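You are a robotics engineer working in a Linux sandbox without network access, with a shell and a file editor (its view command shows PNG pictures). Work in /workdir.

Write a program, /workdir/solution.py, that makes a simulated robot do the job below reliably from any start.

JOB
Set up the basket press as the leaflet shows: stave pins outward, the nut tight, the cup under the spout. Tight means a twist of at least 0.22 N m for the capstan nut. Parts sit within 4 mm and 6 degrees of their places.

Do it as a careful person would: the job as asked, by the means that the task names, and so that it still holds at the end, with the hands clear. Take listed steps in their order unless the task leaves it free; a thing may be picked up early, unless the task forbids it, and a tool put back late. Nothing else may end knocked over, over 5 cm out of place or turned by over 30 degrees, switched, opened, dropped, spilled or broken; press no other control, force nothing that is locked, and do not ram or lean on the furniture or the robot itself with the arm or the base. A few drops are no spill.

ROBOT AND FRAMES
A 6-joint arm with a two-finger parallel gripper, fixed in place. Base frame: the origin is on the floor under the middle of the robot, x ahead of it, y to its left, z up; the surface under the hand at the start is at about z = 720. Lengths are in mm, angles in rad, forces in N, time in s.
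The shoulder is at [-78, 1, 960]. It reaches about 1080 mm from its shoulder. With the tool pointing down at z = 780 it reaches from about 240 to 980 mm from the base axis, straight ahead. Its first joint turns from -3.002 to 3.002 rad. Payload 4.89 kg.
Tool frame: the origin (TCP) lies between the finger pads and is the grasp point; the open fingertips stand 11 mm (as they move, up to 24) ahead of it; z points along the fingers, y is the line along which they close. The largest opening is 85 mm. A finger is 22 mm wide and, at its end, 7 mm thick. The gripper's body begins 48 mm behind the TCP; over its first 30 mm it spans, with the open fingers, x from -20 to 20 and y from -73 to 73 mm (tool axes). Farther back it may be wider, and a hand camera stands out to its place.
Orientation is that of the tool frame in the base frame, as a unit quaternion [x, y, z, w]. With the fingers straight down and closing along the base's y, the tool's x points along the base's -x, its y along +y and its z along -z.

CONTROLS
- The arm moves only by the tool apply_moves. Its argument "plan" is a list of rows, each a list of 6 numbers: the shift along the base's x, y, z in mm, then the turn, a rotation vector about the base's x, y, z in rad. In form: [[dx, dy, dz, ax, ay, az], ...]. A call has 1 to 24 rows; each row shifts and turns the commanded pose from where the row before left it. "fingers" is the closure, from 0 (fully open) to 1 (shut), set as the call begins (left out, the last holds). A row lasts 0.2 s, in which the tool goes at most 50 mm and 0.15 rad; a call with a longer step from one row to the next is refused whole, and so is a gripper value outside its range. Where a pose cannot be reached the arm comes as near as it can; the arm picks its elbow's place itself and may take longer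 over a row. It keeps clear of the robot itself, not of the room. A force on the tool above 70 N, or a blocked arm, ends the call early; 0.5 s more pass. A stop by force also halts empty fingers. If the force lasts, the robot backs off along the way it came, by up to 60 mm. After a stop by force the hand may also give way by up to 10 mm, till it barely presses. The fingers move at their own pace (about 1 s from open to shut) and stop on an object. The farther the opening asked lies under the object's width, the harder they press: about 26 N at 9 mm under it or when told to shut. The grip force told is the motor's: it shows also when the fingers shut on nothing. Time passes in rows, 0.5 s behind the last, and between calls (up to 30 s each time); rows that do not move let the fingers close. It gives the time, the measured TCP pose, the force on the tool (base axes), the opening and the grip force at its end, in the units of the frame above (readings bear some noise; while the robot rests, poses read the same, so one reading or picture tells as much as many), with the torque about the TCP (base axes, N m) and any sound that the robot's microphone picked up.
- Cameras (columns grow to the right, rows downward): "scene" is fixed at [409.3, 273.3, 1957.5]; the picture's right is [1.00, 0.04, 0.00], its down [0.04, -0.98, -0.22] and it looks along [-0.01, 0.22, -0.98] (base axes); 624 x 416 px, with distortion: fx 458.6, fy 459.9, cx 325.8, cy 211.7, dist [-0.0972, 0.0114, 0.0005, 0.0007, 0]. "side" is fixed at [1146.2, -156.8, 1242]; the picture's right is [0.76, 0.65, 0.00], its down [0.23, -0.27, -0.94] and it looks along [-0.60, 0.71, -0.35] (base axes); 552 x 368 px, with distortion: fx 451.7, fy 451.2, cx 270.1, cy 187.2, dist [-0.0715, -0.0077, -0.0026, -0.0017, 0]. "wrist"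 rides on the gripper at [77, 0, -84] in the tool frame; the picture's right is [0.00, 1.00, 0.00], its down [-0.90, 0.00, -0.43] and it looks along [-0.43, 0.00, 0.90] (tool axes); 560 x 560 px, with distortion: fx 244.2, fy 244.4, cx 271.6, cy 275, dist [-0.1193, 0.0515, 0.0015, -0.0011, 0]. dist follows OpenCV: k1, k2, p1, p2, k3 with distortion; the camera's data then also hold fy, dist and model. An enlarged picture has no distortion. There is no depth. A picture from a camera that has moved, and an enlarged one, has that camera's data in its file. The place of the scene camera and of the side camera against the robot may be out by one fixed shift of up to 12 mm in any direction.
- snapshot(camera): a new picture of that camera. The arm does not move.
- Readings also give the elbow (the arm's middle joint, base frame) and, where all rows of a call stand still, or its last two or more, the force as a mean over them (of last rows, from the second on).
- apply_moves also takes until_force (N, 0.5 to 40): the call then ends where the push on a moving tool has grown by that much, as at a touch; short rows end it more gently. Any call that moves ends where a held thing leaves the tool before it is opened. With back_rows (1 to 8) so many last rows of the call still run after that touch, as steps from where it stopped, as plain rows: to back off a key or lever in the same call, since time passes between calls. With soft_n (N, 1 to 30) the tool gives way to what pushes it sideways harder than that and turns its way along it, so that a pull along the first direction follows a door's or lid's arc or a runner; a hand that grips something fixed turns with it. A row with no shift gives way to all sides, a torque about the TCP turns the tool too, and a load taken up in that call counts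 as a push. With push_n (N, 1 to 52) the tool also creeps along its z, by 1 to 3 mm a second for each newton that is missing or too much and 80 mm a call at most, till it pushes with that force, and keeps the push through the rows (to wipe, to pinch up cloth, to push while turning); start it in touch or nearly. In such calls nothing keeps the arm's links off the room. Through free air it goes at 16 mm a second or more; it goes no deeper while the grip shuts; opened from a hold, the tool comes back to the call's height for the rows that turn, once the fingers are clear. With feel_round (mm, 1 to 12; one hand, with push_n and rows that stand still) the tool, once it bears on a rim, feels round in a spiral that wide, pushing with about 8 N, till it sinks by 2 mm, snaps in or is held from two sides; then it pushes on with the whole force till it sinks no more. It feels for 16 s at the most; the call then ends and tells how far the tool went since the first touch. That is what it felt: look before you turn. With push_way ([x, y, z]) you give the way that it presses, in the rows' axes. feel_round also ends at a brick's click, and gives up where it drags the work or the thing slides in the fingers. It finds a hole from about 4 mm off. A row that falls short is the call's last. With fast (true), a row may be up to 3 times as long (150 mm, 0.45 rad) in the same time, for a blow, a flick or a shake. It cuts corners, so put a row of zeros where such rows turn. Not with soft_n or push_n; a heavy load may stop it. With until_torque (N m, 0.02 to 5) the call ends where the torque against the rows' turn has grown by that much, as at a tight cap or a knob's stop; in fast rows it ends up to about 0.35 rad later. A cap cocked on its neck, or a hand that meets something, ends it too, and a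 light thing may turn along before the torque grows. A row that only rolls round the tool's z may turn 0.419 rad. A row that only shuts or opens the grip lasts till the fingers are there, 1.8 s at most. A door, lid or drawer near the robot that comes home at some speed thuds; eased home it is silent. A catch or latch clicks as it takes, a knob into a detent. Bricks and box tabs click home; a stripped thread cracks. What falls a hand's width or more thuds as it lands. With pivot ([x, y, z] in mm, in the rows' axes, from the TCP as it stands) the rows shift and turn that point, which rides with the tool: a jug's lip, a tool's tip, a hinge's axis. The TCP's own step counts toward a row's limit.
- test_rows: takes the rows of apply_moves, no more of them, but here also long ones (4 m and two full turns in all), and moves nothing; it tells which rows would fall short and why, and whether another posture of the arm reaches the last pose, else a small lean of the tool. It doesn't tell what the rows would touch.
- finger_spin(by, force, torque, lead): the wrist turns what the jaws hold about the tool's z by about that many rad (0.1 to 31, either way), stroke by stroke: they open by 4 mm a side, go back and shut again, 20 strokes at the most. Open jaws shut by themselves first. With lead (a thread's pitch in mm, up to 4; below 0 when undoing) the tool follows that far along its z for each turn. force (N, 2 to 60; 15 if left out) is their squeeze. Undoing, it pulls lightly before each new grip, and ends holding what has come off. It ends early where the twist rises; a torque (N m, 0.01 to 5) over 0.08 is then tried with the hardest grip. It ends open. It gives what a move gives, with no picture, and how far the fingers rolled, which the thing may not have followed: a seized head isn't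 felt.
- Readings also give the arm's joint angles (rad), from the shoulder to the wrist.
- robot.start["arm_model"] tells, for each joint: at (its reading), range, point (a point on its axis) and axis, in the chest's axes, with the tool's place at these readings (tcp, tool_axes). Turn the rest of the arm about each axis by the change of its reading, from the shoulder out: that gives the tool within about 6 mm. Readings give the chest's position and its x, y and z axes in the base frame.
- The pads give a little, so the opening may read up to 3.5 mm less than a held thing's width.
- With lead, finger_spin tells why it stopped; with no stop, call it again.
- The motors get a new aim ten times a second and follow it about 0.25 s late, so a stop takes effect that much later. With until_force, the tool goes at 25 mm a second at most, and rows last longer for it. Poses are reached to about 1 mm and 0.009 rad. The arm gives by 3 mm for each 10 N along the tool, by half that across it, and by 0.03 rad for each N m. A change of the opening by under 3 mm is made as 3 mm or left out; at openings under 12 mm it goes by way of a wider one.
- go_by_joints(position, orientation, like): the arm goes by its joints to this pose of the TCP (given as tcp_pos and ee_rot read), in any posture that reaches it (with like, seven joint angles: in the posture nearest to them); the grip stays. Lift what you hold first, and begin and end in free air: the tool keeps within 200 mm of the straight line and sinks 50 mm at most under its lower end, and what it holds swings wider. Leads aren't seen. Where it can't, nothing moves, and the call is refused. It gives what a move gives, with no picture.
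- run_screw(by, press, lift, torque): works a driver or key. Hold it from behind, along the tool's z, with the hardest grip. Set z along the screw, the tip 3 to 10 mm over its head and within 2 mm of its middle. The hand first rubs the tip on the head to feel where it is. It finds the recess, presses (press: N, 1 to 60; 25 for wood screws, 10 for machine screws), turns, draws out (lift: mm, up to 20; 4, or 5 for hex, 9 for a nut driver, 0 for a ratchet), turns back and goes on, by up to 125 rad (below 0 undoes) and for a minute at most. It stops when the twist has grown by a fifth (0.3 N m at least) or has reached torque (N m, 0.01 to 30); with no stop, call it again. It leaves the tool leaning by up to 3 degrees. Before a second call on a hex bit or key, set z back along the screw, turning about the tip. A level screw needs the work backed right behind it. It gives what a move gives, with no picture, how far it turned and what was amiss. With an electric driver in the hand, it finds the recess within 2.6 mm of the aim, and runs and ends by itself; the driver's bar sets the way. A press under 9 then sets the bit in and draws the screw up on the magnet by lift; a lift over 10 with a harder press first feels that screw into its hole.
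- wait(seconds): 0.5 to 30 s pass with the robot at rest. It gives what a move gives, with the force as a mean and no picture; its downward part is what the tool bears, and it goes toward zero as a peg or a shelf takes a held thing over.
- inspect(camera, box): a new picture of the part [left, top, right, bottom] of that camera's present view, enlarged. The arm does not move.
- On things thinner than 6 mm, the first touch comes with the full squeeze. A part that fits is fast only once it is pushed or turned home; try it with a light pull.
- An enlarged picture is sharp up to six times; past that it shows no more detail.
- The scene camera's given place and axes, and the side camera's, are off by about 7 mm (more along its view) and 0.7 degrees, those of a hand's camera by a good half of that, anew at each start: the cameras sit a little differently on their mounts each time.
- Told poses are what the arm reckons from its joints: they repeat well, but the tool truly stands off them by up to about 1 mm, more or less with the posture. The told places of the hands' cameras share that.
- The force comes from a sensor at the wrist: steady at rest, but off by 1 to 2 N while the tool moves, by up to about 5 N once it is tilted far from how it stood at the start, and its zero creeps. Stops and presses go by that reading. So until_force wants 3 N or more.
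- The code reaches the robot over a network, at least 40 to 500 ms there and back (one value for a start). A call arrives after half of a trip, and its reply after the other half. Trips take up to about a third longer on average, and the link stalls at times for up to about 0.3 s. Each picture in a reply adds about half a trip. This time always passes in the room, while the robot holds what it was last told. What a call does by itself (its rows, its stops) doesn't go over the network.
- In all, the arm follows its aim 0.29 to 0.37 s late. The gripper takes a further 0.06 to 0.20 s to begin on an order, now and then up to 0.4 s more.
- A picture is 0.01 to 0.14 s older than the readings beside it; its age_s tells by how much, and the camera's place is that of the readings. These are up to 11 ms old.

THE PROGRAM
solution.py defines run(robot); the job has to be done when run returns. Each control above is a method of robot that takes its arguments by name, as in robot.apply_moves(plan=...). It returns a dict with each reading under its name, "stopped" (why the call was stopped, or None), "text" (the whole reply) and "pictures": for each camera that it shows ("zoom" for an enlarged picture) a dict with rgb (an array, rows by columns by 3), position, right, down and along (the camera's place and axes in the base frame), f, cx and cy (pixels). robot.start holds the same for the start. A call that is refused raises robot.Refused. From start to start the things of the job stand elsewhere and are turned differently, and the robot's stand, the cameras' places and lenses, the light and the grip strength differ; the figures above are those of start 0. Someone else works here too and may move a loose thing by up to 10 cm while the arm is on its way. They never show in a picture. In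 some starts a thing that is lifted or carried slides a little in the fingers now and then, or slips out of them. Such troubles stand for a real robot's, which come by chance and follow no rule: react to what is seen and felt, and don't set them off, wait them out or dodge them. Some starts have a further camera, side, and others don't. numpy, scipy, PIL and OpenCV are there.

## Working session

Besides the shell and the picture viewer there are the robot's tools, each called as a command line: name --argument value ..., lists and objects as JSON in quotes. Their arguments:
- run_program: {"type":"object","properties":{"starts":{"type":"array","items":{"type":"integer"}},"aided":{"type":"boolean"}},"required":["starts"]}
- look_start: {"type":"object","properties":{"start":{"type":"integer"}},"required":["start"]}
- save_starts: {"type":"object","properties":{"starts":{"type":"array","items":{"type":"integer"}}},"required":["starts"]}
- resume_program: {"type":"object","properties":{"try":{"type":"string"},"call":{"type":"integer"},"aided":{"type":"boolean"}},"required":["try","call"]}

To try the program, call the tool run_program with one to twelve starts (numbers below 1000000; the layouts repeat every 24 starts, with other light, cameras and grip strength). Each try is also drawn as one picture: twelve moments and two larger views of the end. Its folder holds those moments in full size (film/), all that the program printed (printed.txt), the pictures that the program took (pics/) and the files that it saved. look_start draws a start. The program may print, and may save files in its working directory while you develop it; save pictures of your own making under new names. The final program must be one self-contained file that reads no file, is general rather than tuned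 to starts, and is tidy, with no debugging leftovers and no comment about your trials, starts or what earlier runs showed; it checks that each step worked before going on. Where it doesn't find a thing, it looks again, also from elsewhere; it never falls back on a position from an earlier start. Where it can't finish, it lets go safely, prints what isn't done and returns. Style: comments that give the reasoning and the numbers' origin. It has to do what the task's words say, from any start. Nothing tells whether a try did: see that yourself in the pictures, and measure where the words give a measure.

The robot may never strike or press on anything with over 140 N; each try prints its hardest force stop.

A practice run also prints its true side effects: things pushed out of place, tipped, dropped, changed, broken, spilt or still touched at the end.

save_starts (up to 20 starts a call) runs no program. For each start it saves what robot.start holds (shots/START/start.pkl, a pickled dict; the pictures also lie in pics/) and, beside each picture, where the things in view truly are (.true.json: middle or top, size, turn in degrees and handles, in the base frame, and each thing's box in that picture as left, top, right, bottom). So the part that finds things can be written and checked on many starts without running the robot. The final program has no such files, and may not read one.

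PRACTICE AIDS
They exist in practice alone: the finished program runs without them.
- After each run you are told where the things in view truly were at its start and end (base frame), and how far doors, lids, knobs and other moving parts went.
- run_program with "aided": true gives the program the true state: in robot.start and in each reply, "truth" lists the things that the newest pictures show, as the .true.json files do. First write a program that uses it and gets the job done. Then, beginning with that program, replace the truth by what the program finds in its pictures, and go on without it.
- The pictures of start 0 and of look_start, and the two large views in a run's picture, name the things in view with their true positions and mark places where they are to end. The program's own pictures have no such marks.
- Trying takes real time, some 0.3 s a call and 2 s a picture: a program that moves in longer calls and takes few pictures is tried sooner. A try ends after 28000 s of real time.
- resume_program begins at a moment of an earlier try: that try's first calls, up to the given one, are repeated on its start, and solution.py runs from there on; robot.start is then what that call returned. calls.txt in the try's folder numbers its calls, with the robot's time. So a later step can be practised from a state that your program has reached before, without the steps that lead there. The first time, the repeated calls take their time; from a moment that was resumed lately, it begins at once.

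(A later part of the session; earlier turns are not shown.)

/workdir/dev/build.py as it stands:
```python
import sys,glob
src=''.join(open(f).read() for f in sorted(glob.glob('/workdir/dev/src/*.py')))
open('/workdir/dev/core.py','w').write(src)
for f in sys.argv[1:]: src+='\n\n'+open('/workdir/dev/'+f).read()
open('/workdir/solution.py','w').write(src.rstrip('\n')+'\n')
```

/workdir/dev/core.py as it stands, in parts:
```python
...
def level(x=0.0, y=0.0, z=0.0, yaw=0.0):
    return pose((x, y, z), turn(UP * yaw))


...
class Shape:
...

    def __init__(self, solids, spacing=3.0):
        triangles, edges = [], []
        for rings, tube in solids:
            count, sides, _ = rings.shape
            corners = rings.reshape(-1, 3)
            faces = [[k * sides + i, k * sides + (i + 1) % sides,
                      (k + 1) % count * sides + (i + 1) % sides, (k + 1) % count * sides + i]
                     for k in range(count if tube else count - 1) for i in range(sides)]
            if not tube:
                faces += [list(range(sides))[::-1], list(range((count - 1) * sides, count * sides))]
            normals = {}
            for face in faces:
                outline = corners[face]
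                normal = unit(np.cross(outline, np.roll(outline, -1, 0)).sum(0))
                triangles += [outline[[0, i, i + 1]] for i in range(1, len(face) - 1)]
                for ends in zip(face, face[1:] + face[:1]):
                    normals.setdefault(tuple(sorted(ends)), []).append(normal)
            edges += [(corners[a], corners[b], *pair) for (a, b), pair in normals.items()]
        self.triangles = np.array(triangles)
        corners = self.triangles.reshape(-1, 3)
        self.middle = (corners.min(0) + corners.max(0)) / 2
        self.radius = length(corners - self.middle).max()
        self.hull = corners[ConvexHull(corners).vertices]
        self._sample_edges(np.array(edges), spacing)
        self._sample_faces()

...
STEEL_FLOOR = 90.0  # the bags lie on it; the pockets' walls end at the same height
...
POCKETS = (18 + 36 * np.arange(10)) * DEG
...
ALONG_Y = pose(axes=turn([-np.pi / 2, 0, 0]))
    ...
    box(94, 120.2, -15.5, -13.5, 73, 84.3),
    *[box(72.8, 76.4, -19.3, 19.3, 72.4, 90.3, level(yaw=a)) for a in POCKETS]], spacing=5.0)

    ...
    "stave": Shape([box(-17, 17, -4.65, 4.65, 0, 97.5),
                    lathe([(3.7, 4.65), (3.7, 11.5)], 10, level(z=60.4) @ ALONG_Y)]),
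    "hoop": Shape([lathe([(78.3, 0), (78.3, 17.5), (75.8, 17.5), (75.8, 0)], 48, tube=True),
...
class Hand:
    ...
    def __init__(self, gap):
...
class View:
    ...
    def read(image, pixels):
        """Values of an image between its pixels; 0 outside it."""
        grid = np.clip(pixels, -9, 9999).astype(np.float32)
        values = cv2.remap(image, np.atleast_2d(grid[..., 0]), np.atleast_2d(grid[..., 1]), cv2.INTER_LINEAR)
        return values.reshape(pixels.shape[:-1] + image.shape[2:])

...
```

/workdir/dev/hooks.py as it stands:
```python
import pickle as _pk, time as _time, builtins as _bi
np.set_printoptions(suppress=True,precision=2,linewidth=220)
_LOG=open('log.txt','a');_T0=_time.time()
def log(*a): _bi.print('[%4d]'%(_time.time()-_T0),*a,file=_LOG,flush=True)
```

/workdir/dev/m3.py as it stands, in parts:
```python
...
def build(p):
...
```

run_program --starts '[0,5,7,17]'

```text
start 0: the program ran to its end; ended at 48 s after 36 calls; force stops 0; side effects: none; picture: runs/007_start0/film.png
truly, at the start (base frame, mm): press stave middle [252.0, 820.0, 769.0], turned 85.0 degrees; press stave middle [357.0, 455.0, 769.0], turned 23.0 degrees; press stave middle [286.0, 585.0, 769.0], turned -53.0 degrees; press stave middle [115.0, 783.0, 769.0], turned 106.0 degrees; press stave middle [430.0, 769.0, 769.0], turned 69.0 degrees; press stave middle [48.0, 440.0, 769.0], turned 17.0 degrees; press stave middle [289.0, 652.0, 769.0], turned 57.0 degrees; press stave middle [302.0, 748.0, 769.0], turned 33.0 degrees; press stave middle [222.0, 639.0, 769.0], turned -25.0 degrees; press stave middle [142.0, 640.0, 769.0], turned 53.0 degrees; steel hoop middle [831.0, 629.0, 729.0], turned 85.0 degrees; pulp bag middle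 [-39.0, 493.0, 745.0], turned 61.0 degrees; half plate middle [675.0, 417.0, 734.0], turned -126.0 degrees; pressing block middle [514.0, 406.0, 735.0], turned 93.0 degrees; pulp bag middle [236.0, 480.0, 745.0], turned 154.0 degrees; half plate middle [808.0, 442.0, 734.0], turned -12.0 degrees
truly, at the end (base frame, mm): press stave middle [252.0, 820.0, 769.0], turned 85.0 degrees; press stave middle [357.0, 455.0, 769.0], turned 23.0 degrees; press stave middle [286.0, 585.0, 769.0], turned -53.0 degrees; press stave middle [115.0, 783.0, 769.0], turned 106.0 degrees; press stave middle [430.0, 769.0, 769.0], turned 69.0 degrees; press stave middle [48.0, 440.0, 769.0], turned 17.0 degrees; press stave middle [289.0, 652.0, 769.0], turned 57.0 degrees; press stave middle [302.0, 748.0, 769.0], turned 33.0 degrees; press stave middle [222.0, 639.0, 769.0], turned -25.0 degrees; press stave middle [142.0, 640.0, 769.0], turned 53.0 degrees; steel hoop middle [831.0, 629.0, 729.0], turned 85.0 degrees; pulp bag middle [-39.0, 493.0, 745.0], turned 61.0 degrees; half plate middle [675.0, 417.0, 734.0], turned -126.0 degrees; pressing block middle [514.0, 406.0, 735.0], turned 93.0 degrees; pulp bag middle [236.0, 480.0, 745.0], turned 154.0 degrees; half plate middle [808.0, 442.0, 734.0], turned -12.0 degrees

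start 5: the program ran to its end; ended at 55 s after 36 calls; force stops 0; side effects: none; picture: runs/007_start5/film.png
truly, at the start (base frame, mm): press stave middle [200.0, 458.0, 769.0], turned 168.0 degrees; press stave middle [431.0, 628.0, 769.0], turned -149.0 degrees; press stave middle [135.0, 541.0, 769.0], turned 89.0 degrees; press stave middle [455.0, 194.0, 769.0], turned 138.0 degrees; press stave middle [377.0, 337.0, 769.0], turned -151.0 degrees; press stave middle [527.0, 383.0, 769.0], turned -101.0 degrees; press stave middle [378.0, 600.0, 769.0], turned 156.0 degrees; press stave middle [322.0, 607.0, 769.0], turned -139.0 degrees; press stave middle [541.0, 606.0, 769.0], turned 141.0 degrees; press stave middle [687.0, 380.0, 769.0], turned -15.0 degrees; steel hoop middle [977.0, 68.0, 729.0], turned -179.0 degrees; pulp bag middle [288.0, 378.0, 745.0], turned 70.0 degrees; half plate middle [653.0, -43.0, 734.0], turned 175.0 degrees; pressing block middle [511.0, 137.0, 735.0], turned -111.0 degrees; pulp bag middle [429.0, 279.0, 745.0], turned -130.0 degrees; half plate middle [782.0, -124.0, 734.0], turned 6.0 degrees
truly, at the end (base frame, mm): press stave middle [200.0, 458.0, 769.0], turned 168.0 degrees; press stave middle [431.0, 628.0, 769.0], turned -149.0 degrees; press stave middle [135.0, 541.0, 769.0], turned 89.0 degrees; press stave middle [455.0, 194.0, 769.0], turned 138.0 degrees; press stave middle [377.0, 337.0, 769.0], turned -151.0 degrees; press stave middle [527.0, 383.0, 769.0], turned -101.0 degrees; press stave middle [378.0, 600.0, 769.0], turned 156.0 degrees; press stave middle [322.0, 607.0, 769.0], turned -139.0 degrees; press stave middle [541.0, 606.0, 769.0], turned 141.0 degrees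; press stave middle [687.0, 380.0, 769.0], turned -15.0 degrees; steel hoop middle [977.0, 68.0, 729.0], turned -179.0 degrees; pulp bag middle [288.0, 378.0, 745.0], turned 70.0 degrees; half plate middle [653.0, -43.0, 734.0], turned 175.0 degrees; pressing block middle [511.0, 137.0, 735.0], turned -111.0 degrees; pulp bag middle [429.0, 279.0, 745.0], turned -130.0 degrees; half plate middle [782.0, -124.0, 734.0], turned 6.0 degrees

start 7: the program ran to its end; ended at 70 s after 38 calls; force stops 0; side effects: none; picture: runs/007_start7/film.png
truly, at the start (base frame, mm): press stave middle [664.0, -6.0, 769.0], turned -133.0 degrees; press stave middle [739.0, -242.0, 769.0], turned 119.0 degrees; press stave middle [867.0, 26.0, 769.0], turned -138.0 degrees; press stave middle [715.0, -86.0, 769.0], turned -67.0 degrees; press stave middle [733.0, -457.0, 769.0], turned -24.0 degrees; press stave middle [984.0, 35.0, 769.0], turned -85.0 degrees; press stave middle [1003.0, -239.0, 769.0], turned 7.0 degrees; press stave middle [785.0, -379.0, 769.0], turned -37.0 degrees; press stave middle [671.0, -164.0, 769.0], turned -71.0 degrees; press stave middle [1081.0, -235.0, 769.0], turned -121.0 degrees; steel hoop middle [265.0, -668.0, 729.0], turned 31.0 degrees; pulp bag middle [825.0, 147.0, 745.0], turned -142.0 degrees; half plate middle [310.0, -426.0, 734.0], turned -161.0 degrees; pressing block middle [496.0, -179.0, 735.0], turned 9.0 degrees; pulp bag middle [584.0, -105.0, 745.0], turned -173.0 degrees; half plate middle [163.0, -509.0, 734.0], turned -11.0 degrees
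truly, at the end (base frame, mm): press stave middle [664.0, -6.0, 769.0], turned -133.0 degrees; press stave middle [739.0, -242.0, 769.0], turned 119.0 degrees; press stave middle [867.0, 26.0, 769.0], turned -138.0 degrees; press stave middle [715.0, -86.0, 769.0], turned -67.0 degrees; press stave middle [733.0, -457.0, 769.0], turned -24.0 degrees; press stave middle [984.0, 35.0, 769.0], turned -85.0 degrees; press stave middle [1003.0, -239.0, 769.0], turned 7.0 degrees; press stave middle [785.0, -379.0, 769.0], turned -37.0 degrees; press stave middle [671.0, -164.0, 769.0], turned -71.0 degrees; press stave middle [1081.0, -235.0, 769.0], turned -121.0 degrees; steel hoop middle [265.0, -668.0, 729.0], turned 31.0 degrees; pulp bag middle [825.0, 147.0, 745.0], turned -142.0 degrees; half plate middle [310.0, -426.0, 734.0], turned -161.0 degrees; pressing block middle [496.0, -179.0, 735.0], turned 9.0 degrees; pulp bag middle [584.0, -105.0, 745.0], turned -173.0 degrees; half plate middle [163.0, -509.0, 734.0], turned -11.0 degrees

start 17: the program ran to its end; ended at 51 s after 36 calls; force stops 0; side effects: none; picture: runs/007_start17/film.png
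truly, at the start (base frame, mm): press stave middle [251.0, 386.0, 769.0], turned 120.0 degrees; press stave middle [520.0, 389.0, 769.0], turned -120.0 degrees; press stave middle [623.0, 463.0, 769.0], turned 145.0 degrees; press stave middle [619.0, 309.0, 769.0], turned 109.0 degrees; press stave middle [831.0, 214.0, 769.0], turned 61.0 degrees; press stave middle [472.0, 558.0, 769.0], turned 113.0 degrees; press stave middle [721.0, 447.0, 769.0], turned 177.0 degrees; press stave middle [574.0, 230.0, 769.0], turned -134.0 degrees; press stave middle [715.0, 342.0, 769.0], turned 166.0 degrees; press stave middle [540.0, 541.0, 769.0], turned -157.0 degrees; steel hoop middle [1106.0, -119.0, 729.0], turned -61.0 degrees; pulp bag middle [344.0, 311.0, 745.0], turned 37.0 degrees; half plate middle [786.0, -138.0, 734.0], turned -47.0 degrees; pressing block middle [566.0, 58.0, 735.0], turned 155.0 degrees; pulp bag middle [417.0, 220.0, 745.0], turned -60.0 degrees; half plate middle [966.0, -280.0, 734.0], turned -79.0 degrees
truly, at the end (base frame, mm): press stave middle [251.0, 386.0, 769.0], turned 120.0 degrees; press stave middle [520.0, 389.0, 769.0], turned -120.0 degrees; press stave middle [623.0, 463.0, 769.0], turned 145.0 degrees; press stave middle [619.0, 309.0, 769.0], turned 109.0 degrees; press stave middle [831.0, 214.0, 769.0], turned 61.0 degrees; press stave middle [472.0, 558.0, 769.0], turned 113.0 degrees; press stave middle [721.0, 447.0, 769.0], turned 177.0 degrees; press stave middle [574.0, 230.0, 769.0], turned -134.0 degrees; press stave middle [715.0, 342.0, 769.0], turned 166.0 degrees; press stave middle [540.0, 541.0, 769.0], turned -157.0 degrees; steel hoop middle [1106.0, -119.0, 729.0], turned -61.0 degrees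; pulp bag middle [344.0, 311.0, 745.0], turned 37.0 degrees; half plate middle [786.0, -138.0, 734.0], turned -47.0 degrees; pressing block middle [566.0, 58.0, 735.0], turned 155.0 degrees; pulp bag middle [417.0, 220.0, 745.0], turned -60.0 degrees; half plate middle [966.0, -280.0, 734.0], turned -79.0 degrees
```

```bash
cd /workdir; for d in $(ls -d runs/* | tail -4); do echo $d; grep -E "CAL|end" $d/log.txt; stat -c %y $d/survey.pkl; done; cat $d/log.txt | head -14
```

```text
runs/007_start0
[  12] CAL [430.37 610.86 720.  ] 0.0013 [-5.69 -3.71  3.26] [-0.34  0.17 -0.35] 0.55 0.7098555709940555
[  37] end
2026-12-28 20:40:26.136354234 +0000
runs/007_start17
[  12] CAL [700.95 162.89 720.  ] -0.1569 [ 1.12  1.26 -0.12] [ 0.46  0.14 -0.15] 0.55 0.5250579856603327
[  40] end
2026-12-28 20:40:30.580354446 +0000
runs/007_start5
[  13] CAL [628.85 232.08 720.  ] -0.1584 [-1.06 -0.52 -6.81] [-0.11  0.15 -0.26] 0.55 0.5119214908695127
[  43] end
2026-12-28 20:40:35.024354659 +0000
runs/007_start7
[  11] CAL [ 622.86 -310.86  720.  ] 0.1557 [-3.43 -0.67  5.65] [ 0.11  0.05 -0.56] 0.47 0.49185331291605733
[  51] end
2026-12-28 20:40:43.720355074 +0000
[   0] tray [ 648. -305.  720.] 0.9579762816429138
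[   2] [ 704.39 -283.33 1046.  ] [ 705.  -282.6 1046.2] None 3.9
[   3] 0.89634770154953 [ 619.11 -312.2   725.76] 0.1456740666757405
[   5] [ 545.76 -270.82 1026.  ] [ 545.7 -271.  1026.2] None 8.1
[   6] 0.9223135709762573 [ 620.36 -308.49  725.26] 0.14620704901595669
[   8] [ 588.73 -399.02 1056.  ] [ 588.7 -399.6 1055.5] None 12.1
[   8] 0.9594948887825012 [ 627.18 -308.91  725.51] 0.14812865949944962
[  10] [ 641.77 -366.57 1036.  ] [ 641.4 -366.2 1036.2] None 15.8
[  11] 0.9050155878067017 [ 625.74 -313.67  725.13] 0.14761060889063235
[  11] CAL [ 622.86 -310.86  720.  ] 0.1557 [-3.43 -0.67  5.65] [ 0.11  0.05 -0.56] 0.47 0.49185331291605733
[  16] [ 836.46 -282.06 1096.  ] [ 836.2 -282.2 1095.7] None 25.0
[  18] [ 795.06 -378.48 1096.  ] [ 794.9 -378.4 1096.7] None 26.9
[  19] [ 632.05 -433.92 1096.  ] [ 632.2 -434.1 1095.6] None 28.9
[  21] [ 464.11 -460.28 1096.  ] [ 464.1 -460.2 1096.1] None 30.9
```

```bash
cd /workdir/dev; python3 - <<'EOF'
s=open('src/10_geom.py').read()
s=s.replace("def __init__(self, solids, spacing=3.0):","def __init__(self, solids, spacing=3.0, middle=None):")
s=s.replace("self.middle = (corners.min(0) + corners.max(0)) / 2","self.middle = (corners.min(0) + corners.max(0)) / 2 if middle is None else np.array(middle, float)")
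open('src/10_geom.py','w').write(s)
s=open('src/20_models.py').read()
s=s.replace("for a in POCKETS]], spacing=5.0)","for a in POCKETS]], 5.0, (0, 0, STEEL_FLOOR))")
s=s.replace("level(z=60.4) @ ALONG_Y)]),","level(z=60.4) @ ALONG_Y)], middle=(0, 0, 49)),")
open('src/20_models.py','w').write(s)
EOF
python3 build.py hooks.py e3.py
```

```text
(no output)
```

run_program --starts '[1,2,3,4,5,6,7,8,9,10,16,17]'

```text
start 1: the program ran to its end; ended at 49 s after 36 calls; force stops 0; side effects: none; picture: runs/008_start1/film.png
truly, at the start (base frame, mm): press stave middle [89.0, 603.0, 769.0], turned -135.0 degrees; press stave middle [-210.0, 740.0, 769.0], turned -179.0 degrees; press stave middle [336.0, 867.0, 769.0], turned -129.0 degrees; press stave middle [-48.0, 587.0, 769.0], turned -82.0 degrees; press stave middle [225.0, 501.0, 769.0], turned -5.0 degrees; press stave middle [-162.0, 879.0, 769.0], turned -11.0 degrees; press stave middle [-202.0, 675.0, 769.0], turned -44.0 degrees; press stave middle [142.0, 896.0, 769.0], turned -141.0 degrees; press stave middle [183.0, 629.0, 769.0], turned -4.0 degrees; press stave middle [474.0, 877.0, 769.0], turned -179.0 degrees; steel hoop middle [740.0, 730.0, 729.0], turned 178.0 degrees; pulp bag middle [181.0, 716.0, 745.0], turned -92.0 degrees; half plate middle [568.0, 544.0, 734.0], turned 166.0 degrees; pressing block middle [54.0, 513.0, 735.0], turned -113.0 degrees; pulp bag middle [239.0, 564.0, 745.0], turned 170.0 degrees; half plate middle [776.0, 574.0, 734.0], turned -7.0 degrees
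truly, at the end (base frame, mm): press stave middle [89.0, 603.0, 769.0], turned -135.0 degrees; press stave middle [-210.0, 740.0, 769.0], turned -179.0 degrees; press stave middle [336.0, 867.0, 769.0], turned -129.0 degrees; press stave middle [-48.0, 587.0, 769.0], turned -82.0 degrees; press stave middle [225.0, 501.0, 769.0], turned -5.0 degrees; press stave middle [-162.0, 879.0, 769.0], turned -11.0 degrees; press stave middle [-202.0, 675.0, 769.0], turned -44.0 degrees; press stave middle [142.0, 896.0, 769.0], turned -141.0 degrees; press stave middle [183.0, 629.0, 769.0], turned -4.0 degrees; press stave middle [474.0, 877.0, 769.0], turned -179.0 degrees; steel hoop middle [740.0, 730.0, 729.0], turned 178.0 degrees; pulp bag middle [181.0, 716.0, 745.0], turned -92.0 degrees; half plate middle [568.0, 544.0, 734.0], turned 166.0 degrees; pressing block middle [54.0, 513.0, 735.0], turned -113.0 degrees; pulp bag middle [239.0, 564.0, 745.0], turned 170.0 degrees; half plate middle [776.0, 574.0, 734.0], turned -7.0 degrees

start 2: the program ran to its end; ended at 53 s after 35 calls; force stops 0; side effects: none; picture: runs/008_start2/film.png
truly, at the start (base frame, mm): press stave middle [641.0, 273.0, 769.0], turned -10.0 degrees; press stave middle [491.0, 202.0, 769.0], turned 119.0 degrees; press stave middle [846.0, 458.0, 769.0], turned -105.0 degrees; press stave middle [743.0, 103.0, 769.0], turned -148.0 degrees; press stave middle [834.0, 15.0, 769.0], turned 132.0 degrees; press stave middle [889.0, 472.0, 769.0], turned 96.0 degrees; press stave middle [882.0, 130.0, 769.0], turned -22.0 degrees; press stave middle [572.0, 395.0, 769.0], turned -166.0 degrees; press stave middle [856.0, -40.0, 769.0], turned -120.0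 degrees; press stave middle [519.0, 107.0, 769.0], turned 9.0 degrees; steel hoop middle [918.0, -391.0, 729.0], turned -85.0 degrees; pulp bag middle [588.0, 486.0, 745.0], turned -100.0 degrees; half plate middle [746.0, -413.0, 734.0], turned -85.0 degrees; pressing block middle [614.0, 124.0, 735.0], turned 90.0 degrees; pulp bag middle [565.0, 220.0, 745.0], turned 101.0 degrees; half plate middle [608.0, -336.0, 734.0], turned 64.0 degrees
truly, at the end (base frame, mm): press stave middle [641.0, 273.0, 769.0], turned -10.0 degrees; press stave middle [491.0, 202.0, 769.0], turned 119.0 degrees; press stave middle [846.0, 458.0, 769.0], turned -105.0 degrees; press stave middle [743.0, 103.0, 769.0], turned -148.0 degrees; press stave middle [834.0, 15.0, 769.0], turned 132.0 degrees; press stave middle [889.0, 472.0, 769.0], turned 96.0 degrees; press stave middle [882.0, 130.0, 769.0], turned -22.0 degrees; press stave middle [572.0, 395.0, 769.0], turned -166.0 degrees; press stave middle [856.0, -40.0, 769.0], turned -120.0 degrees; press stave middle [519.0, 107.0, 769.0], turned 9.0 degrees; steel hoop middle [918.0, -391.0, 729.0], turned -85.0 degrees; pulp bag middle [588.0, 486.0, 745.0], turned -100.0 degrees; half plate middle [746.0, -413.0, 734.0], turned -85.0 degrees; pressing block middle [614.0, 124.0, 735.0], turned 90.0 degrees; pulp bag middle [565.0, 220.0, 745.0], turned 101.0 degrees; half plate middle [608.0, -336.0, 734.0], turned 64.0 degrees

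start 3: the program ran to its end; ended at 55 s after 35 calls; force stops 0; side effects: none; picture: runs/008_start3/film.png
truly, at the start (base frame, mm): press stave middle [438.0, 362.0, 769.0], turned -51.0 degrees; press stave middle [514.0, 41.0, 769.0], turned -39.0 degrees; press stave middle [570.0, 169.0, 769.0], turned 147.0 degrees; press stave middle [726.0, 229.0, 769.0], turned -57.0 degrees; press stave middle [824.0, 251.0, 769.0], turned -25.0 degrees; press stave middle [612.0, 136.0, 769.0], turned 160.0 degrees; press stave middle [629.0, 505.0, 769.0], turned 146.0 degrees; press stave middle [810.0, 339.0, 769.0], turned 159.0 degrees; press stave middle [394.0, 422.0, 769.0], turned 30.0 degrees; press stave middle [748.0, 299.0, 769.0], turned -100.0 degrees; steel hoop middle [1036.0, -90.0, 729.0], turned 126.0 degrees; pulp bag middle [411.0, 262.0, 745.0], turned 65.0 degrees; half plate middle [814.0, -173.0, 734.0], turned -39.0 degrees; pressing block middle [584.0, 44.0, 735.0], turned -47.0 degrees; pulp bag middle [501.0, 148.0, 745.0], turned -54.0 degrees; half plate middle [953.0, -297.0, 734.0], turned -69.0 degrees
truly, at the end (base frame, mm): press stave middle [438.0, 362.0, 769.0], turned -51.0 degrees; press stave middle [514.0, 41.0, 769.0], turned -39.0 degrees; press stave middle [570.0, 169.0, 769.0], turned 147.0 degrees; press stave middle [726.0, 229.0, 769.0], turned -57.0 degrees; press stave middle [824.0, 251.0, 769.0], turned -25.0 degrees; press stave middle [612.0, 136.0, 769.0], turned 160.0 degrees; press stave middle [629.0, 505.0, 769.0], turned 146.0 degrees; press stave middle [810.0, 339.0, 769.0], turned 159.0 degrees; press stave middle [394.0, 422.0, 769.0], turned 30.0 degrees;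 press stave middle [748.0, 299.0, 769.0], turned -100.0 degrees; steel hoop middle [1036.0, -90.0, 729.0], turned 126.0 degrees; pulp bag middle [411.0, 262.0, 745.0], turned 65.0 degrees; half plate middle [814.0, -173.0, 734.0], turned -39.0 degrees; pressing block middle [584.0, 44.0, 735.0], turned -47.0 degrees; pulp bag middle [501.0, 148.0, 745.0], turned -54.0 degrees; half plate middle [953.0, -297.0, 734.0], turned -69.0 degrees

start 4: the program ran to its end; ended at 49 s after 36 calls; force stops 0; side effects: none; picture: runs/008_start4/film.png
truly, at the start (base frame, mm): press stave middle [1.0, 861.0, 769.0], turned -145.0 degrees; press stave middle [-161.0, 502.0, 769.0], turned 46.0 degrees; press stave middle [-137.0, 754.0, 769.0], turned -176.0 degrees; press stave middle [67.0, 812.0, 769.0], turned 38.0 degrees; press stave middle [213.0, 480.0, 769.0], turned 116.0 degrees; press stave middle [-89.0, 856.0, 769.0], turned -167.0 degrees; press stave middle [-34.0, 563.0, 769.0], turned -63.0 degrees; press stave middle [-102.0, 542.0, 769.0], turned -138.0 degrees; press stave middle [208.0, 825.0, 769.0], turned -123.0 degrees; press stave middle [150.0, 661.0, 769.0], turned -175.0 degrees; steel hoop middle [711.0, 807.0, 729.0], turned 40.0 degrees; pulp bag middle [6.0, 486.0, 745.0], turned -10.0 degrees; half plate middle [512.0, 509.0, 734.0], turned 72.0 degrees; pressing block middle [125.0, 483.0, 735.0], turned 153.0 degrees; pulp bag middle [269.0, 503.0, 745.0], turned -90.0 degrees; half plate middle [773.0, 618.0, 734.0], turned -179.0 degrees
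truly, at the end (base frame, mm): press stave middle [1.0, 861.0, 769.0], turned -145.0 degrees; press stave middle [-161.0, 502.0, 769.0], turned 46.0 degrees; press stave middle [-137.0, 754.0, 769.0], turned -176.0 degrees; press stave middle [67.0, 812.0, 769.0], turned 38.0 degrees; press stave middle [213.0, 480.0, 769.0], turned 116.0 degrees; press stave middle [-89.0, 856.0, 769.0], turned -167.0 degrees; press stave middle [-34.0, 563.0, 769.0], turned -63.0 degrees; press stave middle [-102.0, 542.0, 769.0], turned -138.0 degrees; press stave middle [208.0, 825.0, 769.0], turned -123.0 degrees; press stave middle [150.0, 661.0, 769.0], turned -175.0 degrees; steel hoop middle [711.0, 807.0, 729.0], turned 40.0 degrees; pulp bag middle [6.0, 486.0, 745.0], turned -10.0 degrees; half plate middle [512.0, 509.0, 734.0], turned 72.0 degrees; pressing block middle [125.0, 483.0, 735.0], turned 153.0 degrees; pulp bag middle [269.0, 503.0, 745.0], turned -90.0 degrees; half plate middle [773.0, 618.0, 734.0], turned -179.0 degrees

start 5: the program ran to its end; ended at 62 s after 35 calls; force stops 0; side effects: none; picture: runs/008_start5/film.png
truly, at the start (base frame, mm): press stave middle [200.0, 458.0, 769.0], turned 168.0 degrees; press stave middle [431.0, 628.0, 769.0], turned -149.0 degrees; press stave middle [135.0, 541.0, 769.0], turned 89.0 degrees; press stave middle [455.0, 194.0, 769.0], turned 138.0 degrees; press stave middle [377.0, 337.0, 769.0], turned -151.0 degrees; press stave middle [527.0, 383.0, 769.0], turned -101.0 degrees; press stave middle [378.0, 600.0, 769.0], turned 156.0 degrees; press stave middle [322.0, 607.0, 769.0], turned -139.0 degrees; press stave middle [541.0, 606.0, 769.0], turned 141.0 degrees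; press stave middle [687.0, 380.0, 769.0], turned -15.0 degrees; steel hoop middle [977.0, 68.0, 729.0], turned -179.0 degrees; pulp bag middle [288.0, 378.0, 745.0], turned 70.0 degrees; half plate middle [653.0, -43.0, 734.0], turned 175.0 degrees; pressing block middle [511.0, 137.0, 735.0], turned -111.0 degrees; pulp bag middle [429.0, 279.0, 745.0], turned -130.0 degrees; half plate middle [782.0, -124.0, 734.0], turned 6.0 degrees
truly, at the end (base frame, mm): press stave middle [200.0, 458.0, 769.0], turned 168.0 degrees; press stave middle [431.0, 628.0, 769.0], turned -149.0 degrees; press stave middle [135.0, 541.0, 769.0], turned 89.0 degrees; press stave middle [455.0, 194.0, 769.0], turned 138.0 degrees; press stave middle [377.0, 337.0, 769.0], turned -151.0 degrees; press stave middle [527.0, 383.0, 769.0], turned -101.0 degrees; press stave middle [378.0, 600.0, 769.0], turned 156.0 degrees; press stave middle [322.0, 607.0, 769.0], turned -139.0 degrees; press stave middle [541.0, 606.0, 769.0], turned 141.0 degrees; press stave middle [687.0, 380.0, 769.0], turned -15.0 degrees; steel hoop middle [977.0, 68.0, 729.0], turned -179.0 degrees; pulp bag middle [288.0, 378.0, 745.0], turned 70.0 degrees; half plate middle [653.0, -43.0, 734.0], turned 175.0 degrees; pressing block middle [511.0, 137.0, 735.0], turned -111.0 degrees; pulp bag middle [429.0, 279.0, 745.0], turned -130.0 degrees; half plate middle [782.0, -124.0, 734.0], turned 6.0 degrees

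start 6: the program ran to its end; ended at 47 s after 36 calls; force stops 0; side effects: none; picture: runs/008_start6/film.png
truly, at the start (base frame, mm): press stave middle [495.0, 447.0, 769.0], turned 101.0 degrees; press stave middle [547.0, 163.0, 769.0], turned 126.0 degrees; press stave middle [707.0, 183.0, 769.0], turned 2.0 degrees; press stave middle [604.0, -175.0, 769.0], turned 176.0 degrees; press stave middle [798.0, 119.0, 769.0], turned -140.0 degrees; press stave middle [405.0, 443.0, 769.0], turned 41.0 degrees; press stave middle [345.0, 78.0, 769.0], turned 11.0 degrees; press stave middle [795.0, 33.0, 769.0], turned 157.0 degrees; press stave middle [614.0, 134.0, 769.0], turned 17.0 degrees; press stave middle [523.0, 496.0, 769.0], turned 144.0 degrees; steel hoop middle [980.0, -205.0, 729.0], turned -87.0 degrees; pulp bag middle [289.0, 242.0, 745.0], turned -61.0 degrees; half plate middle [735.0, -323.0, 734.0], turned -43.0 degrees; pressing block middle [510.0, -95.0, 735.0], turned -72.0 degrees; pulp bag middle [426.0, 28.0, 745.0], turned 78.0 degrees; half plate middle [883.0, -368.0, 734.0], turned 121.0 degrees
truly, at the end (base frame, mm): press stave middle [495.0, 447.0, 769.0], turned 101.0 degrees; press stave middle [547.0, 163.0, 769.0], turned 126.0 degrees; press stave middle [707.0, 183.0, 769.0], turned 2.0 degrees; press stave middle [604.0, -175.0, 769.0], turned 176.0 degrees; press stave middle [798.0, 119.0, 769.0], turned -140.0 degrees; press stave middle [405.0, 443.0, 769.0], turned 41.0 degrees; press stave middle [345.0, 78.0, 769.0], turned 11.0 degrees; press stave middle [795.0, 33.0, 769.0], turned 157.0 degrees; press stave middle [614.0, 134.0, 769.0], turned 17.0 degrees; press stave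 middle [523.0, 496.0, 769.0], turned 144.0 degrees; steel hoop middle [980.0, -205.0, 729.0], turned -87.0 degrees; pulp bag middle [289.0, 242.0, 745.0], turned -61.0 degrees; half plate middle [735.0, -323.0, 734.0], turned -43.0 degrees; pressing block middle [510.0, -95.0, 735.0], turned -72.0 degrees; pulp bag middle [426.0, 28.0, 745.0], turned 78.0 degrees; half plate middle [883.0, -368.0, 734.0], turned 121.0 degrees

start 7: the program ran to its end; ended at 49 s after 35 calls; force stops 0; side effects: none; picture: runs/008_start7/film.png
truly, at the start (base frame, mm): press stave middle [664.0, -6.0, 769.0], turned -133.0 degrees; press stave middle [739.0, -242.0, 769.0], turned 119.0 degrees; press stave middle [867.0, 26.0, 769.0], turned -138.0 degrees; press stave middle [715.0, -86.0, 769.0], turned -67.0 degrees; press stave middle [733.0, -457.0, 769.0], turned -24.0 degrees; press stave middle [984.0, 35.0, 769.0], turned -85.0 degrees; press stave middle [1003.0, -239.0, 769.0], turned 7.0 degrees; press stave middle [785.0, -379.0, 769.0], turned -37.0 degrees; press stave middle [671.0, -164.0, 769.0], turned -71.0 degrees; press stave middle [1081.0, -235.0, 769.0], turned -121.0 degrees; steel hoop middle [265.0, -668.0, 729.0], turned 31.0 degrees; pulp bag middle [825.0, 147.0, 745.0], turned -142.0 degrees; half plate middle [310.0, -426.0, 734.0], turned -161.0 degrees; pressing block middle [496.0, -179.0, 735.0], turned 9.0 degrees; pulp bag middle [584.0, -105.0, 745.0], turned -173.0 degrees; half plate middle [163.0, -509.0, 734.0], turned -11.0 degrees
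truly, at the end (base frame, mm): press stave middle [664.0, -6.0, 769.0], turned -133.0 degrees; press stave middle [739.0, -242.0, 769.0], turned 119.0 degrees; press stave middle [867.0, 26.0, 769.0], turned -138.0 degrees; press stave middle [715.0, -86.0, 769.0], turned -67.0 degrees; press stave middle [733.0, -457.0, 769.0], turned -24.0 degrees; press stave middle [984.0, 35.0, 769.0], turned -85.0 degrees; press stave middle [1003.0, -239.0, 769.0], turned 7.0 degrees; press stave middle [785.0, -379.0, 769.0], turned -37.0 degrees; press stave middle [671.0, -164.0, 769.0], turned -71.0 degrees; press stave middle [1081.0, -235.0, 769.0], turned -121.0 degrees; steel hoop middle [265.0, -668.0, 729.0], turned 31.0 degrees; pulp bag middle [825.0, 147.0, 745.0], turned -142.0 degrees; half plate middle [310.0, -426.0, 734.0], turned -161.0 degrees; pressing block middle [496.0, -179.0, 735.0], turned 9.0 degrees; pulp bag middle [584.0, -105.0, 745.0], turned -173.0 degrees; half plate middle [163.0, -509.0, 734.0], turned -11.0 degrees

start 8: the program ran to its end; ended at 46 s after 35 calls; force stops 0; side effects: none; picture: runs/008_start8/film.png
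truly, at the start (base frame, mm): press stave middle [699.0, -52.0, 769.0], turned 125.0 degrees; press stave middle [706.0, -212.0, 769.0], turned -72.0 degrees; press stave middle [658.0, -204.0, 769.0], turned -76.0 degrees; press stave middle [419.0, -1.0, 769.0], turned -12.0 degrees; press stave middle [361.0, 31.0, 769.0], turned -2.0 degrees; press stave middle [854.0, 10.0, 769.0], turned -166.0 degrees; press stave middle [507.0, -183.0, 769.0], turned 154.0 degrees; press stave middle [562.0, -193.0, 769.0], turned 152.0 degrees; press stave middle [367.0, 108.0, 769.0], turned -130.0 degrees; press stave middle [717.0, -326.0, 769.0], turned -26.0 degrees; steel hoop middle [651.0, -681.0, 729.0], turned 92.0 degrees; pulp bag middle [549.0, 212.0, 745.0], turned -26.0 degrees; half plate middle [451.0, -627.0, 734.0], turned 142.0 degrees; pressing block middle [396.0, -469.0, 735.0], turned -83.0 degrees; pulp bag middle [388.0, -154.0, 745.0], turned 104.0 degrees; half plate middle [467.0, -837.0, 734.0], turned 47.0 degrees
truly, at the end (base frame, mm): press stave middle [699.0, -52.0, 769.0], turned 125.0 degrees; press stave middle [706.0, -212.0, 769.0], turned -72.0 degrees; press stave middle [658.0, -204.0, 769.0], turned -76.0 degrees; press stave middle [419.0, -1.0, 769.0], turned -12.0 degrees; press stave middle [361.0, 31.0, 769.0], turned -2.0 degrees; press stave middle [854.0, 10.0, 769.0], turned -166.0 degrees; press stave middle [507.0, -183.0, 769.0], turned 154.0 degrees; press stave middle [562.0, -193.0, 769.0], turned 152.0 degrees; press stave middle [367.0, 108.0, 769.0], turned -130.0 degrees; press stave middle [717.0, -326.0, 769.0], turned -26.0 degrees; steel hoop middle [651.0, -681.0, 729.0], turned 92.0 degrees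; pulp bag middle [549.0, 212.0, 745.0], turned -26.0 degrees; half plate middle [451.0, -627.0, 734.0], turned 142.0 degrees; pressing block middle [396.0, -469.0, 735.0], turned -83.0 degrees; pulp bag middle [388.0, -154.0, 745.0], turned 104.0 degrees; half plate middle [467.0, -837.0, 734.0], turned 47.0 degrees

start 9: the program ran to its end; ended at 51 s after 35 calls; force stops 0; side effects: none; picture: runs/008_start9/film.png
truly, at the start (base frame, mm): press stave middle [491.0, 295.0, 769.0], turned 48.0 degrees; press stave middle [554.0, 421.0, 769.0], turned -63.0 degrees; press stave middle [341.0, 622.0, 769.0], turned -15.0 degrees; press stave middle [729.0, 321.0, 769.0], turned 94.0 degrees; press stave middle [249.0, 339.0, 769.0], turned -101.0 degrees; press stave middle [388.0, 449.0, 769.0], turned 120.0 degrees; press stave middle [256.0, 252.0, 769.0], turned 71.0 degrees; press stave middle [296.0, 223.0, 769.0], turned 135.0 degrees; press stave middle [240.0, 454.0, 769.0], turned -176.0 degrees; press stave middle [516.0, 487.0, 769.0], turned 171.0 degrees; steel hoop middle [948.0, 32.0, 729.0], turned 60.0 degrees; pulp bag middle [130.0, 414.0, 745.0], turned 136.0 degrees; half plate middle [630.0, -84.0, 734.0], turned 132.0 degrees; pressing block middle [404.0, 113.0, 735.0], turned -118.0 degrees; pulp bag middle [366.0, 279.0, 745.0], turned 101.0 degrees; half plate middle [886.0, -204.0, 734.0], turned -84.0 degrees
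truly, at the end (base frame, mm): press stave middle [491.0, 295.0, 769.0], turned 48.0 degrees; press stave middle [554.0, 421.0, 769.0], turned -63.0 degrees; press stave middle [341.0, 622.0, 769.0], turned -15.0 degrees; press stave middle [729.0, 321.0, 769.0], turned 94.0 degrees; press stave middle [249.0, 339.0, 769.0], turned -101.0 degrees; press stave middle [388.0, 449.0, 769.0], turned 120.0 degrees; press stave middle [256.0, 252.0, 769.0], turned 71.0 degrees; press stave middle [296.0, 223.0, 769.0], turned 135.0 degrees; press stave middle [240.0, 454.0, 769.0], turned -176.0 degrees; press stave middle [516.0, 487.0, 769.0], turned 171.0 degrees; steel hoop middle [948.0, 32.0, 729.0], turned 60.0 degrees; pulp bag middle [130.0, 414.0, 745.0], turned 136.0 degrees; half plate middle [630.0, -84.0, 734.0], turned 132.0 degrees; pressing block middle [404.0, 113.0, 735.0], turned -118.0 degrees; pulp bag middle [366.0, 279.0, 745.0], turned 101.0 degrees; half plate middle [886.0, -204.0, 734.0], turned -84.0 degrees

start 10: the program ran to its end; ended at 52 s after 35 calls; force stops 0; side effects: none; picture: runs/008_start10/film.png
truly, at the start (base frame, mm): press stave middle [804.0, 393.0, 769.0], turned -6.0 degrees; press stave middle [698.0, 520.0, 769.0], turned -17.0 degrees; press stave middle [408.0, 385.0, 769.0], turned 133.0 degrees; press stave middle [654.0, 243.0, 769.0], turned 168.0 degrees; press stave middle [349.0, 375.0, 769.0], turned 31.0 degrees; press stave middle [515.0, 600.0, 769.0], turned 126.0 degrees; press stave middle [786.0, 328.0, 769.0], turned 171.0 degrees; press stave middle [590.0, 232.0, 769.0], turned 112.0 degrees; press stave middle [867.0, 254.0, 769.0], turned -86.0 degrees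; press stave middle [550.0, 208.0, 769.0], turned -39.0 degrees; steel hoop middle [1092.0, -138.0, 729.0], turned -21.0 degrees; pulp bag middle [440.0, 296.0, 745.0], turned 60.0 degrees; half plate middle [956.0, 4.0, 734.0], turned 56.0 degrees; pressing block middle [601.0, 71.0, 735.0], turned 4.0 degrees; pulp bag middle [512.0, 168.0, 745.0], turned -45.0 degrees; half plate middle [971.0, -264.0, 734.0], turned 112.0 degrees
truly, at the end (base frame, mm): press stave middle [804.0, 393.0, 769.0], turned -6.0 degrees; press stave middle [698.0, 520.0, 769.0], turned -17.0 degrees; press stave middle [408.0, 385.0, 769.0], turned 133.0 degrees; press stave middle [654.0, 243.0, 769.0], turned 168.0 degrees; press stave middle [349.0, 375.0, 769.0], turned 31.0 degrees; press stave middle [515.0, 600.0, 769.0], turned 126.0 degrees; press stave middle [786.0, 328.0, 769.0], turned 171.0 degrees; press stave middle [590.0, 232.0, 769.0], turned 112.0 degrees; press stave middle [867.0, 254.0, 769.0], turned -86.0 degrees; press stave middle [550.0, 208.0, 769.0], turned -39.0 degrees; steel hoop middle [1092.0, -138.0, 729.0], turned -21.0 degrees; pulp bag middle [440.0, 296.0, 745.0], turned 60.0 degrees; half plate middle [956.0, 4.0, 734.0], turned 56.0 degrees; pressing block middle [601.0, 71.0, 735.0], turned 4.0 degrees; pulp bag middle [512.0, 168.0, 745.0], turned -45.0 degrees; half plate middle [971.0, -264.0, 734.0], turned 112.0 degrees

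start 16: the program ran to its end; ended at 54 s after 35 calls; force stops 0; side effects: none; picture: runs/008_start16/film.png
truly, at the start (base frame, mm): press stave middle [500.0, 646.0, 769.0], turned -1.0 degrees; press stave middle [452.0, 749.0, 769.0], turned 48.0 degrees; press stave middle [507.0, 395.0, 769.0], turned -28.0 degrees; press stave middle [434.0, 411.0, 769.0], turned 37.0 degrees; press stave middle [731.0, 605.0, 769.0], turned -102.0 degrees; press stave middle [808.0, 520.0, 769.0], turned -53.0 degrees; press stave middle [541.0, 681.0, 769.0], turned -95.0 degrees; press stave middle [611.0, 510.0, 769.0], turned 91.0 degrees; press stave middle [465.0, 469.0, 769.0], turned -138.0 degrees; press stave middle [406.0, 489.0, 769.0], turned 144.0 degrees; steel hoop middle [1108.0, 77.0, 729.0], turned 91.0 degrees; pulp bag middle [292.0, 617.0, 745.0], turned 51.0 degrees; half plate middle [882.0, 25.0, 734.0], turned 169.0 degrees; pressing block middle [678.0, 191.0, 735.0], turned 91.0 degrees; pulp bag middle [573.0, 326.0, 745.0], turned -139.0 degrees; half plate middle [1037.0, -143.0, 734.0], turned 12.0 degrees
truly, at the end (base frame, mm): press stave middle [500.0, 646.0, 769.0], turned -1.0 degrees; press stave middle [452.0, 749.0, 769.0], turned 48.0 degrees; press stave middle [507.0, 395.0, 769.0], turned -28.0 degrees; press stave middle [434.0, 411.0, 769.0], turned 37.0 degrees; press stave middle [731.0, 605.0, 769.0], turned -102.0 degrees; press stave middle [808.0, 520.0, 769.0], turned -53.0 degrees; press stave middle [541.0, 681.0, 769.0], turned -95.0 degrees; press stave middle [611.0, 510.0, 769.0], turned 91.0 degrees; press stave middle [465.0, 469.0, 769.0], turned -138.0 degrees; press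 stave middle [406.0, 489.0, 769.0], turned 144.0 degrees; steel hoop middle [1108.0, 77.0, 729.0], turned 91.0 degrees; pulp bag middle [292.0, 617.0, 745.0], turned 51.0 degrees; half plate middle [882.0, 25.0, 734.0], turned 169.0 degrees; pressing block middle [678.0, 191.0, 735.0], turned 91.0 degrees; pulp bag middle [573.0, 326.0, 745.0], turned -139.0 degrees; half plate middle [1037.0, -143.0, 734.0], turned 12.0 degrees

start 17: the program ran to its end; ended at 52 s after 35 calls; force stops 0; side effects: none; picture: runs/008_start17/film.png
truly, at the start (base frame, mm): press stave middle [251.0, 386.0, 769.0], turned 120.0 degrees; press stave middle [520.0, 389.0, 769.0], turned -120.0 degrees; press stave middle [623.0, 463.0, 769.0], turned 145.0 degrees; press stave middle [619.0, 309.0, 769.0], turned 109.0 degrees; press stave middle [831.0, 214.0, 769.0], turned 61.0 degrees; press stave middle [472.0, 558.0, 769.0], turned 113.0 degrees; press stave middle [721.0, 447.0, 769.0], turned 177.0 degrees; press stave middle [574.0, 230.0, 769.0], turned -134.0 degrees; press stave middle [715.0, 342.0, 769.0], turned 166.0 degrees; press stave middle [540.0, 541.0, 769.0], turned -157.0 degrees; steel hoop middle [1106.0, -119.0, 729.0], turned -61.0 degrees; pulp bag middle [344.0, 311.0, 745.0], turned 37.0 degrees; half plate middle [786.0, -138.0, 734.0], turned -47.0 degrees; pressing block middle [566.0, 58.0, 735.0], turned 155.0 degrees; pulp bag middle [417.0, 220.0, 745.0], turned -60.0 degrees; half plate middle [966.0, -280.0, 734.0], turned -79.0 degrees
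truly, at the end (base frame, mm): press stave middle [251.0, 386.0, 769.0], turned 120.0 degrees; press stave middle [520.0, 389.0, 769.0], turned -120.0 degrees; press stave middle [623.0, 463.0, 769.0], turned 145.0 degrees; press stave middle [619.0, 309.0, 769.0], turned 109.0 degrees; press stave middle [831.0, 214.0, 769.0], turned 61.0 degrees; press stave middle [472.0, 558.0, 769.0], turned 113.0 degrees; press stave middle [721.0, 447.0, 769.0], turned 177.0 degrees; press stave middle [574.0, 230.0, 769.0], turned -134.0 degrees; press stave middle [715.0, 342.0, 769.0], turned 166.0 degrees; press stave middle [540.0, 541.0, 769.0], turned -157.0 degrees; steel hoop middle [1106.0, -119.0, 729.0], turned -61.0 degrees; pulp bag middle [344.0, 311.0, 745.0], turned 37.0 degrees; half plate middle [786.0, -138.0, 734.0], turned -47.0 degrees; pressing block middle [566.0, 58.0, 735.0], turned 155.0 degrees; pulp bag middle [417.0, 220.0, 745.0], turned -60.0 degrees; half plate middle [966.0, -280.0, 734.0], turned -79.0 degrees
```

```bash
cd /workdir; for d in runs/008_*; do echo $d $(grep -E "CAL|end" $d/log.txt) $(stat -c %y $d/survey.pkl | cut -c12-19); done
```

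```text
runs/008_start1 [ 17] CAL [330.11 709.52 720. ] -0.0033 [-0.45 -0.82 -5.69] [ 0.15 -0.23 0.3 ] 0.49 0.6923325767947377 [ 51] end 20:42:13
runs/008_start10 [ 15] CAL [771. 162.71 720. ] -0.784 [0.9 4.2 5.87] [ 0.09 0.09 -0.41] 0.52 0.7370817440846469 [ 47] end 20:42:46
runs/008_start16 [ 15] CAL [770.81 304.1 720. ] -0.787 [-2.54 -1.39 -7.13] [ 0.04 -0.37 0.11] 0.51 0.6937868909933614 [ 51] end 20:42:29
runs/008_start17 [ 15] CAL [701.01 162.91 720. ] -0.7855 [ 0.92 1.16 -0.2 ] [ 0.43 0.18 -0.14] 0.52 0.7302258212583861 [ 49] end 20:42:43
runs/008_start2 [ 15] CAL [709.9 -30.73 720. ] -1.571 [-4.78 -0.87 0.41] [-0.58 -0.01 -0.28] 0.46 0.7064703661441912 [ 52] end 20:42:14
runs/008_start3 [ 15] CAL [771.25 92.81 720. ] -0.7853 [-1.94 -0.34 -1.48] [-0.47 -0.21 0.22] 0.53 0.7123160923873058 [ 52] end 20:42:15
runs/008_start4 [ 16] CAL [279.61 659.91 720. ] -0.0005 [-0.91 2.77 2.17] [-0.19 -0.49 0.02] 0.47 0.721330475698034 [ 50] end 20:42:12
runs/008_start5 [ 17] CAL [628.94 232.1 720. ] -0.7866 [-1.18 -0.86 -6.78] [-0.17 0.16 -0.21] 0.52 0.7138740960389643 [ 56] end 20:42:34
runs/008_start6 [ 15] CAL [663.76 -13.61 720. ] -0.7854 [ 1.34 3.18 -4.35] [0.35 0.03 0.19] 0.53 0.6753111497929717 [ 47] end 20:42:44
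runs/008_start7 [ 16] CAL [ 622.83 -310.89 720. ] -2.3564 [-3.43 -0.66 5.4 ] [ 0.1 0.04 -0.56] 0.45 0.6768424205187289 [ 48] end 20:42:45
runs/008_start8 [ 15] CAL [ 560.15 -329.84 720. ] -1.5737 [ 5.03 -2.72 1.77] [-0.13 0.13 0.24] 0.46 0.7432466695604569 [ 48] end 20:42:27
runs/008_start9 [ 16] CAL [594.77 198.35 720. ] -0.7865 [ 1.59 -0.32 2.82] [-0.5 -0.28 -0.1 ] 0.56 0.6952994344261568 [ 51] end 20:42:30
```

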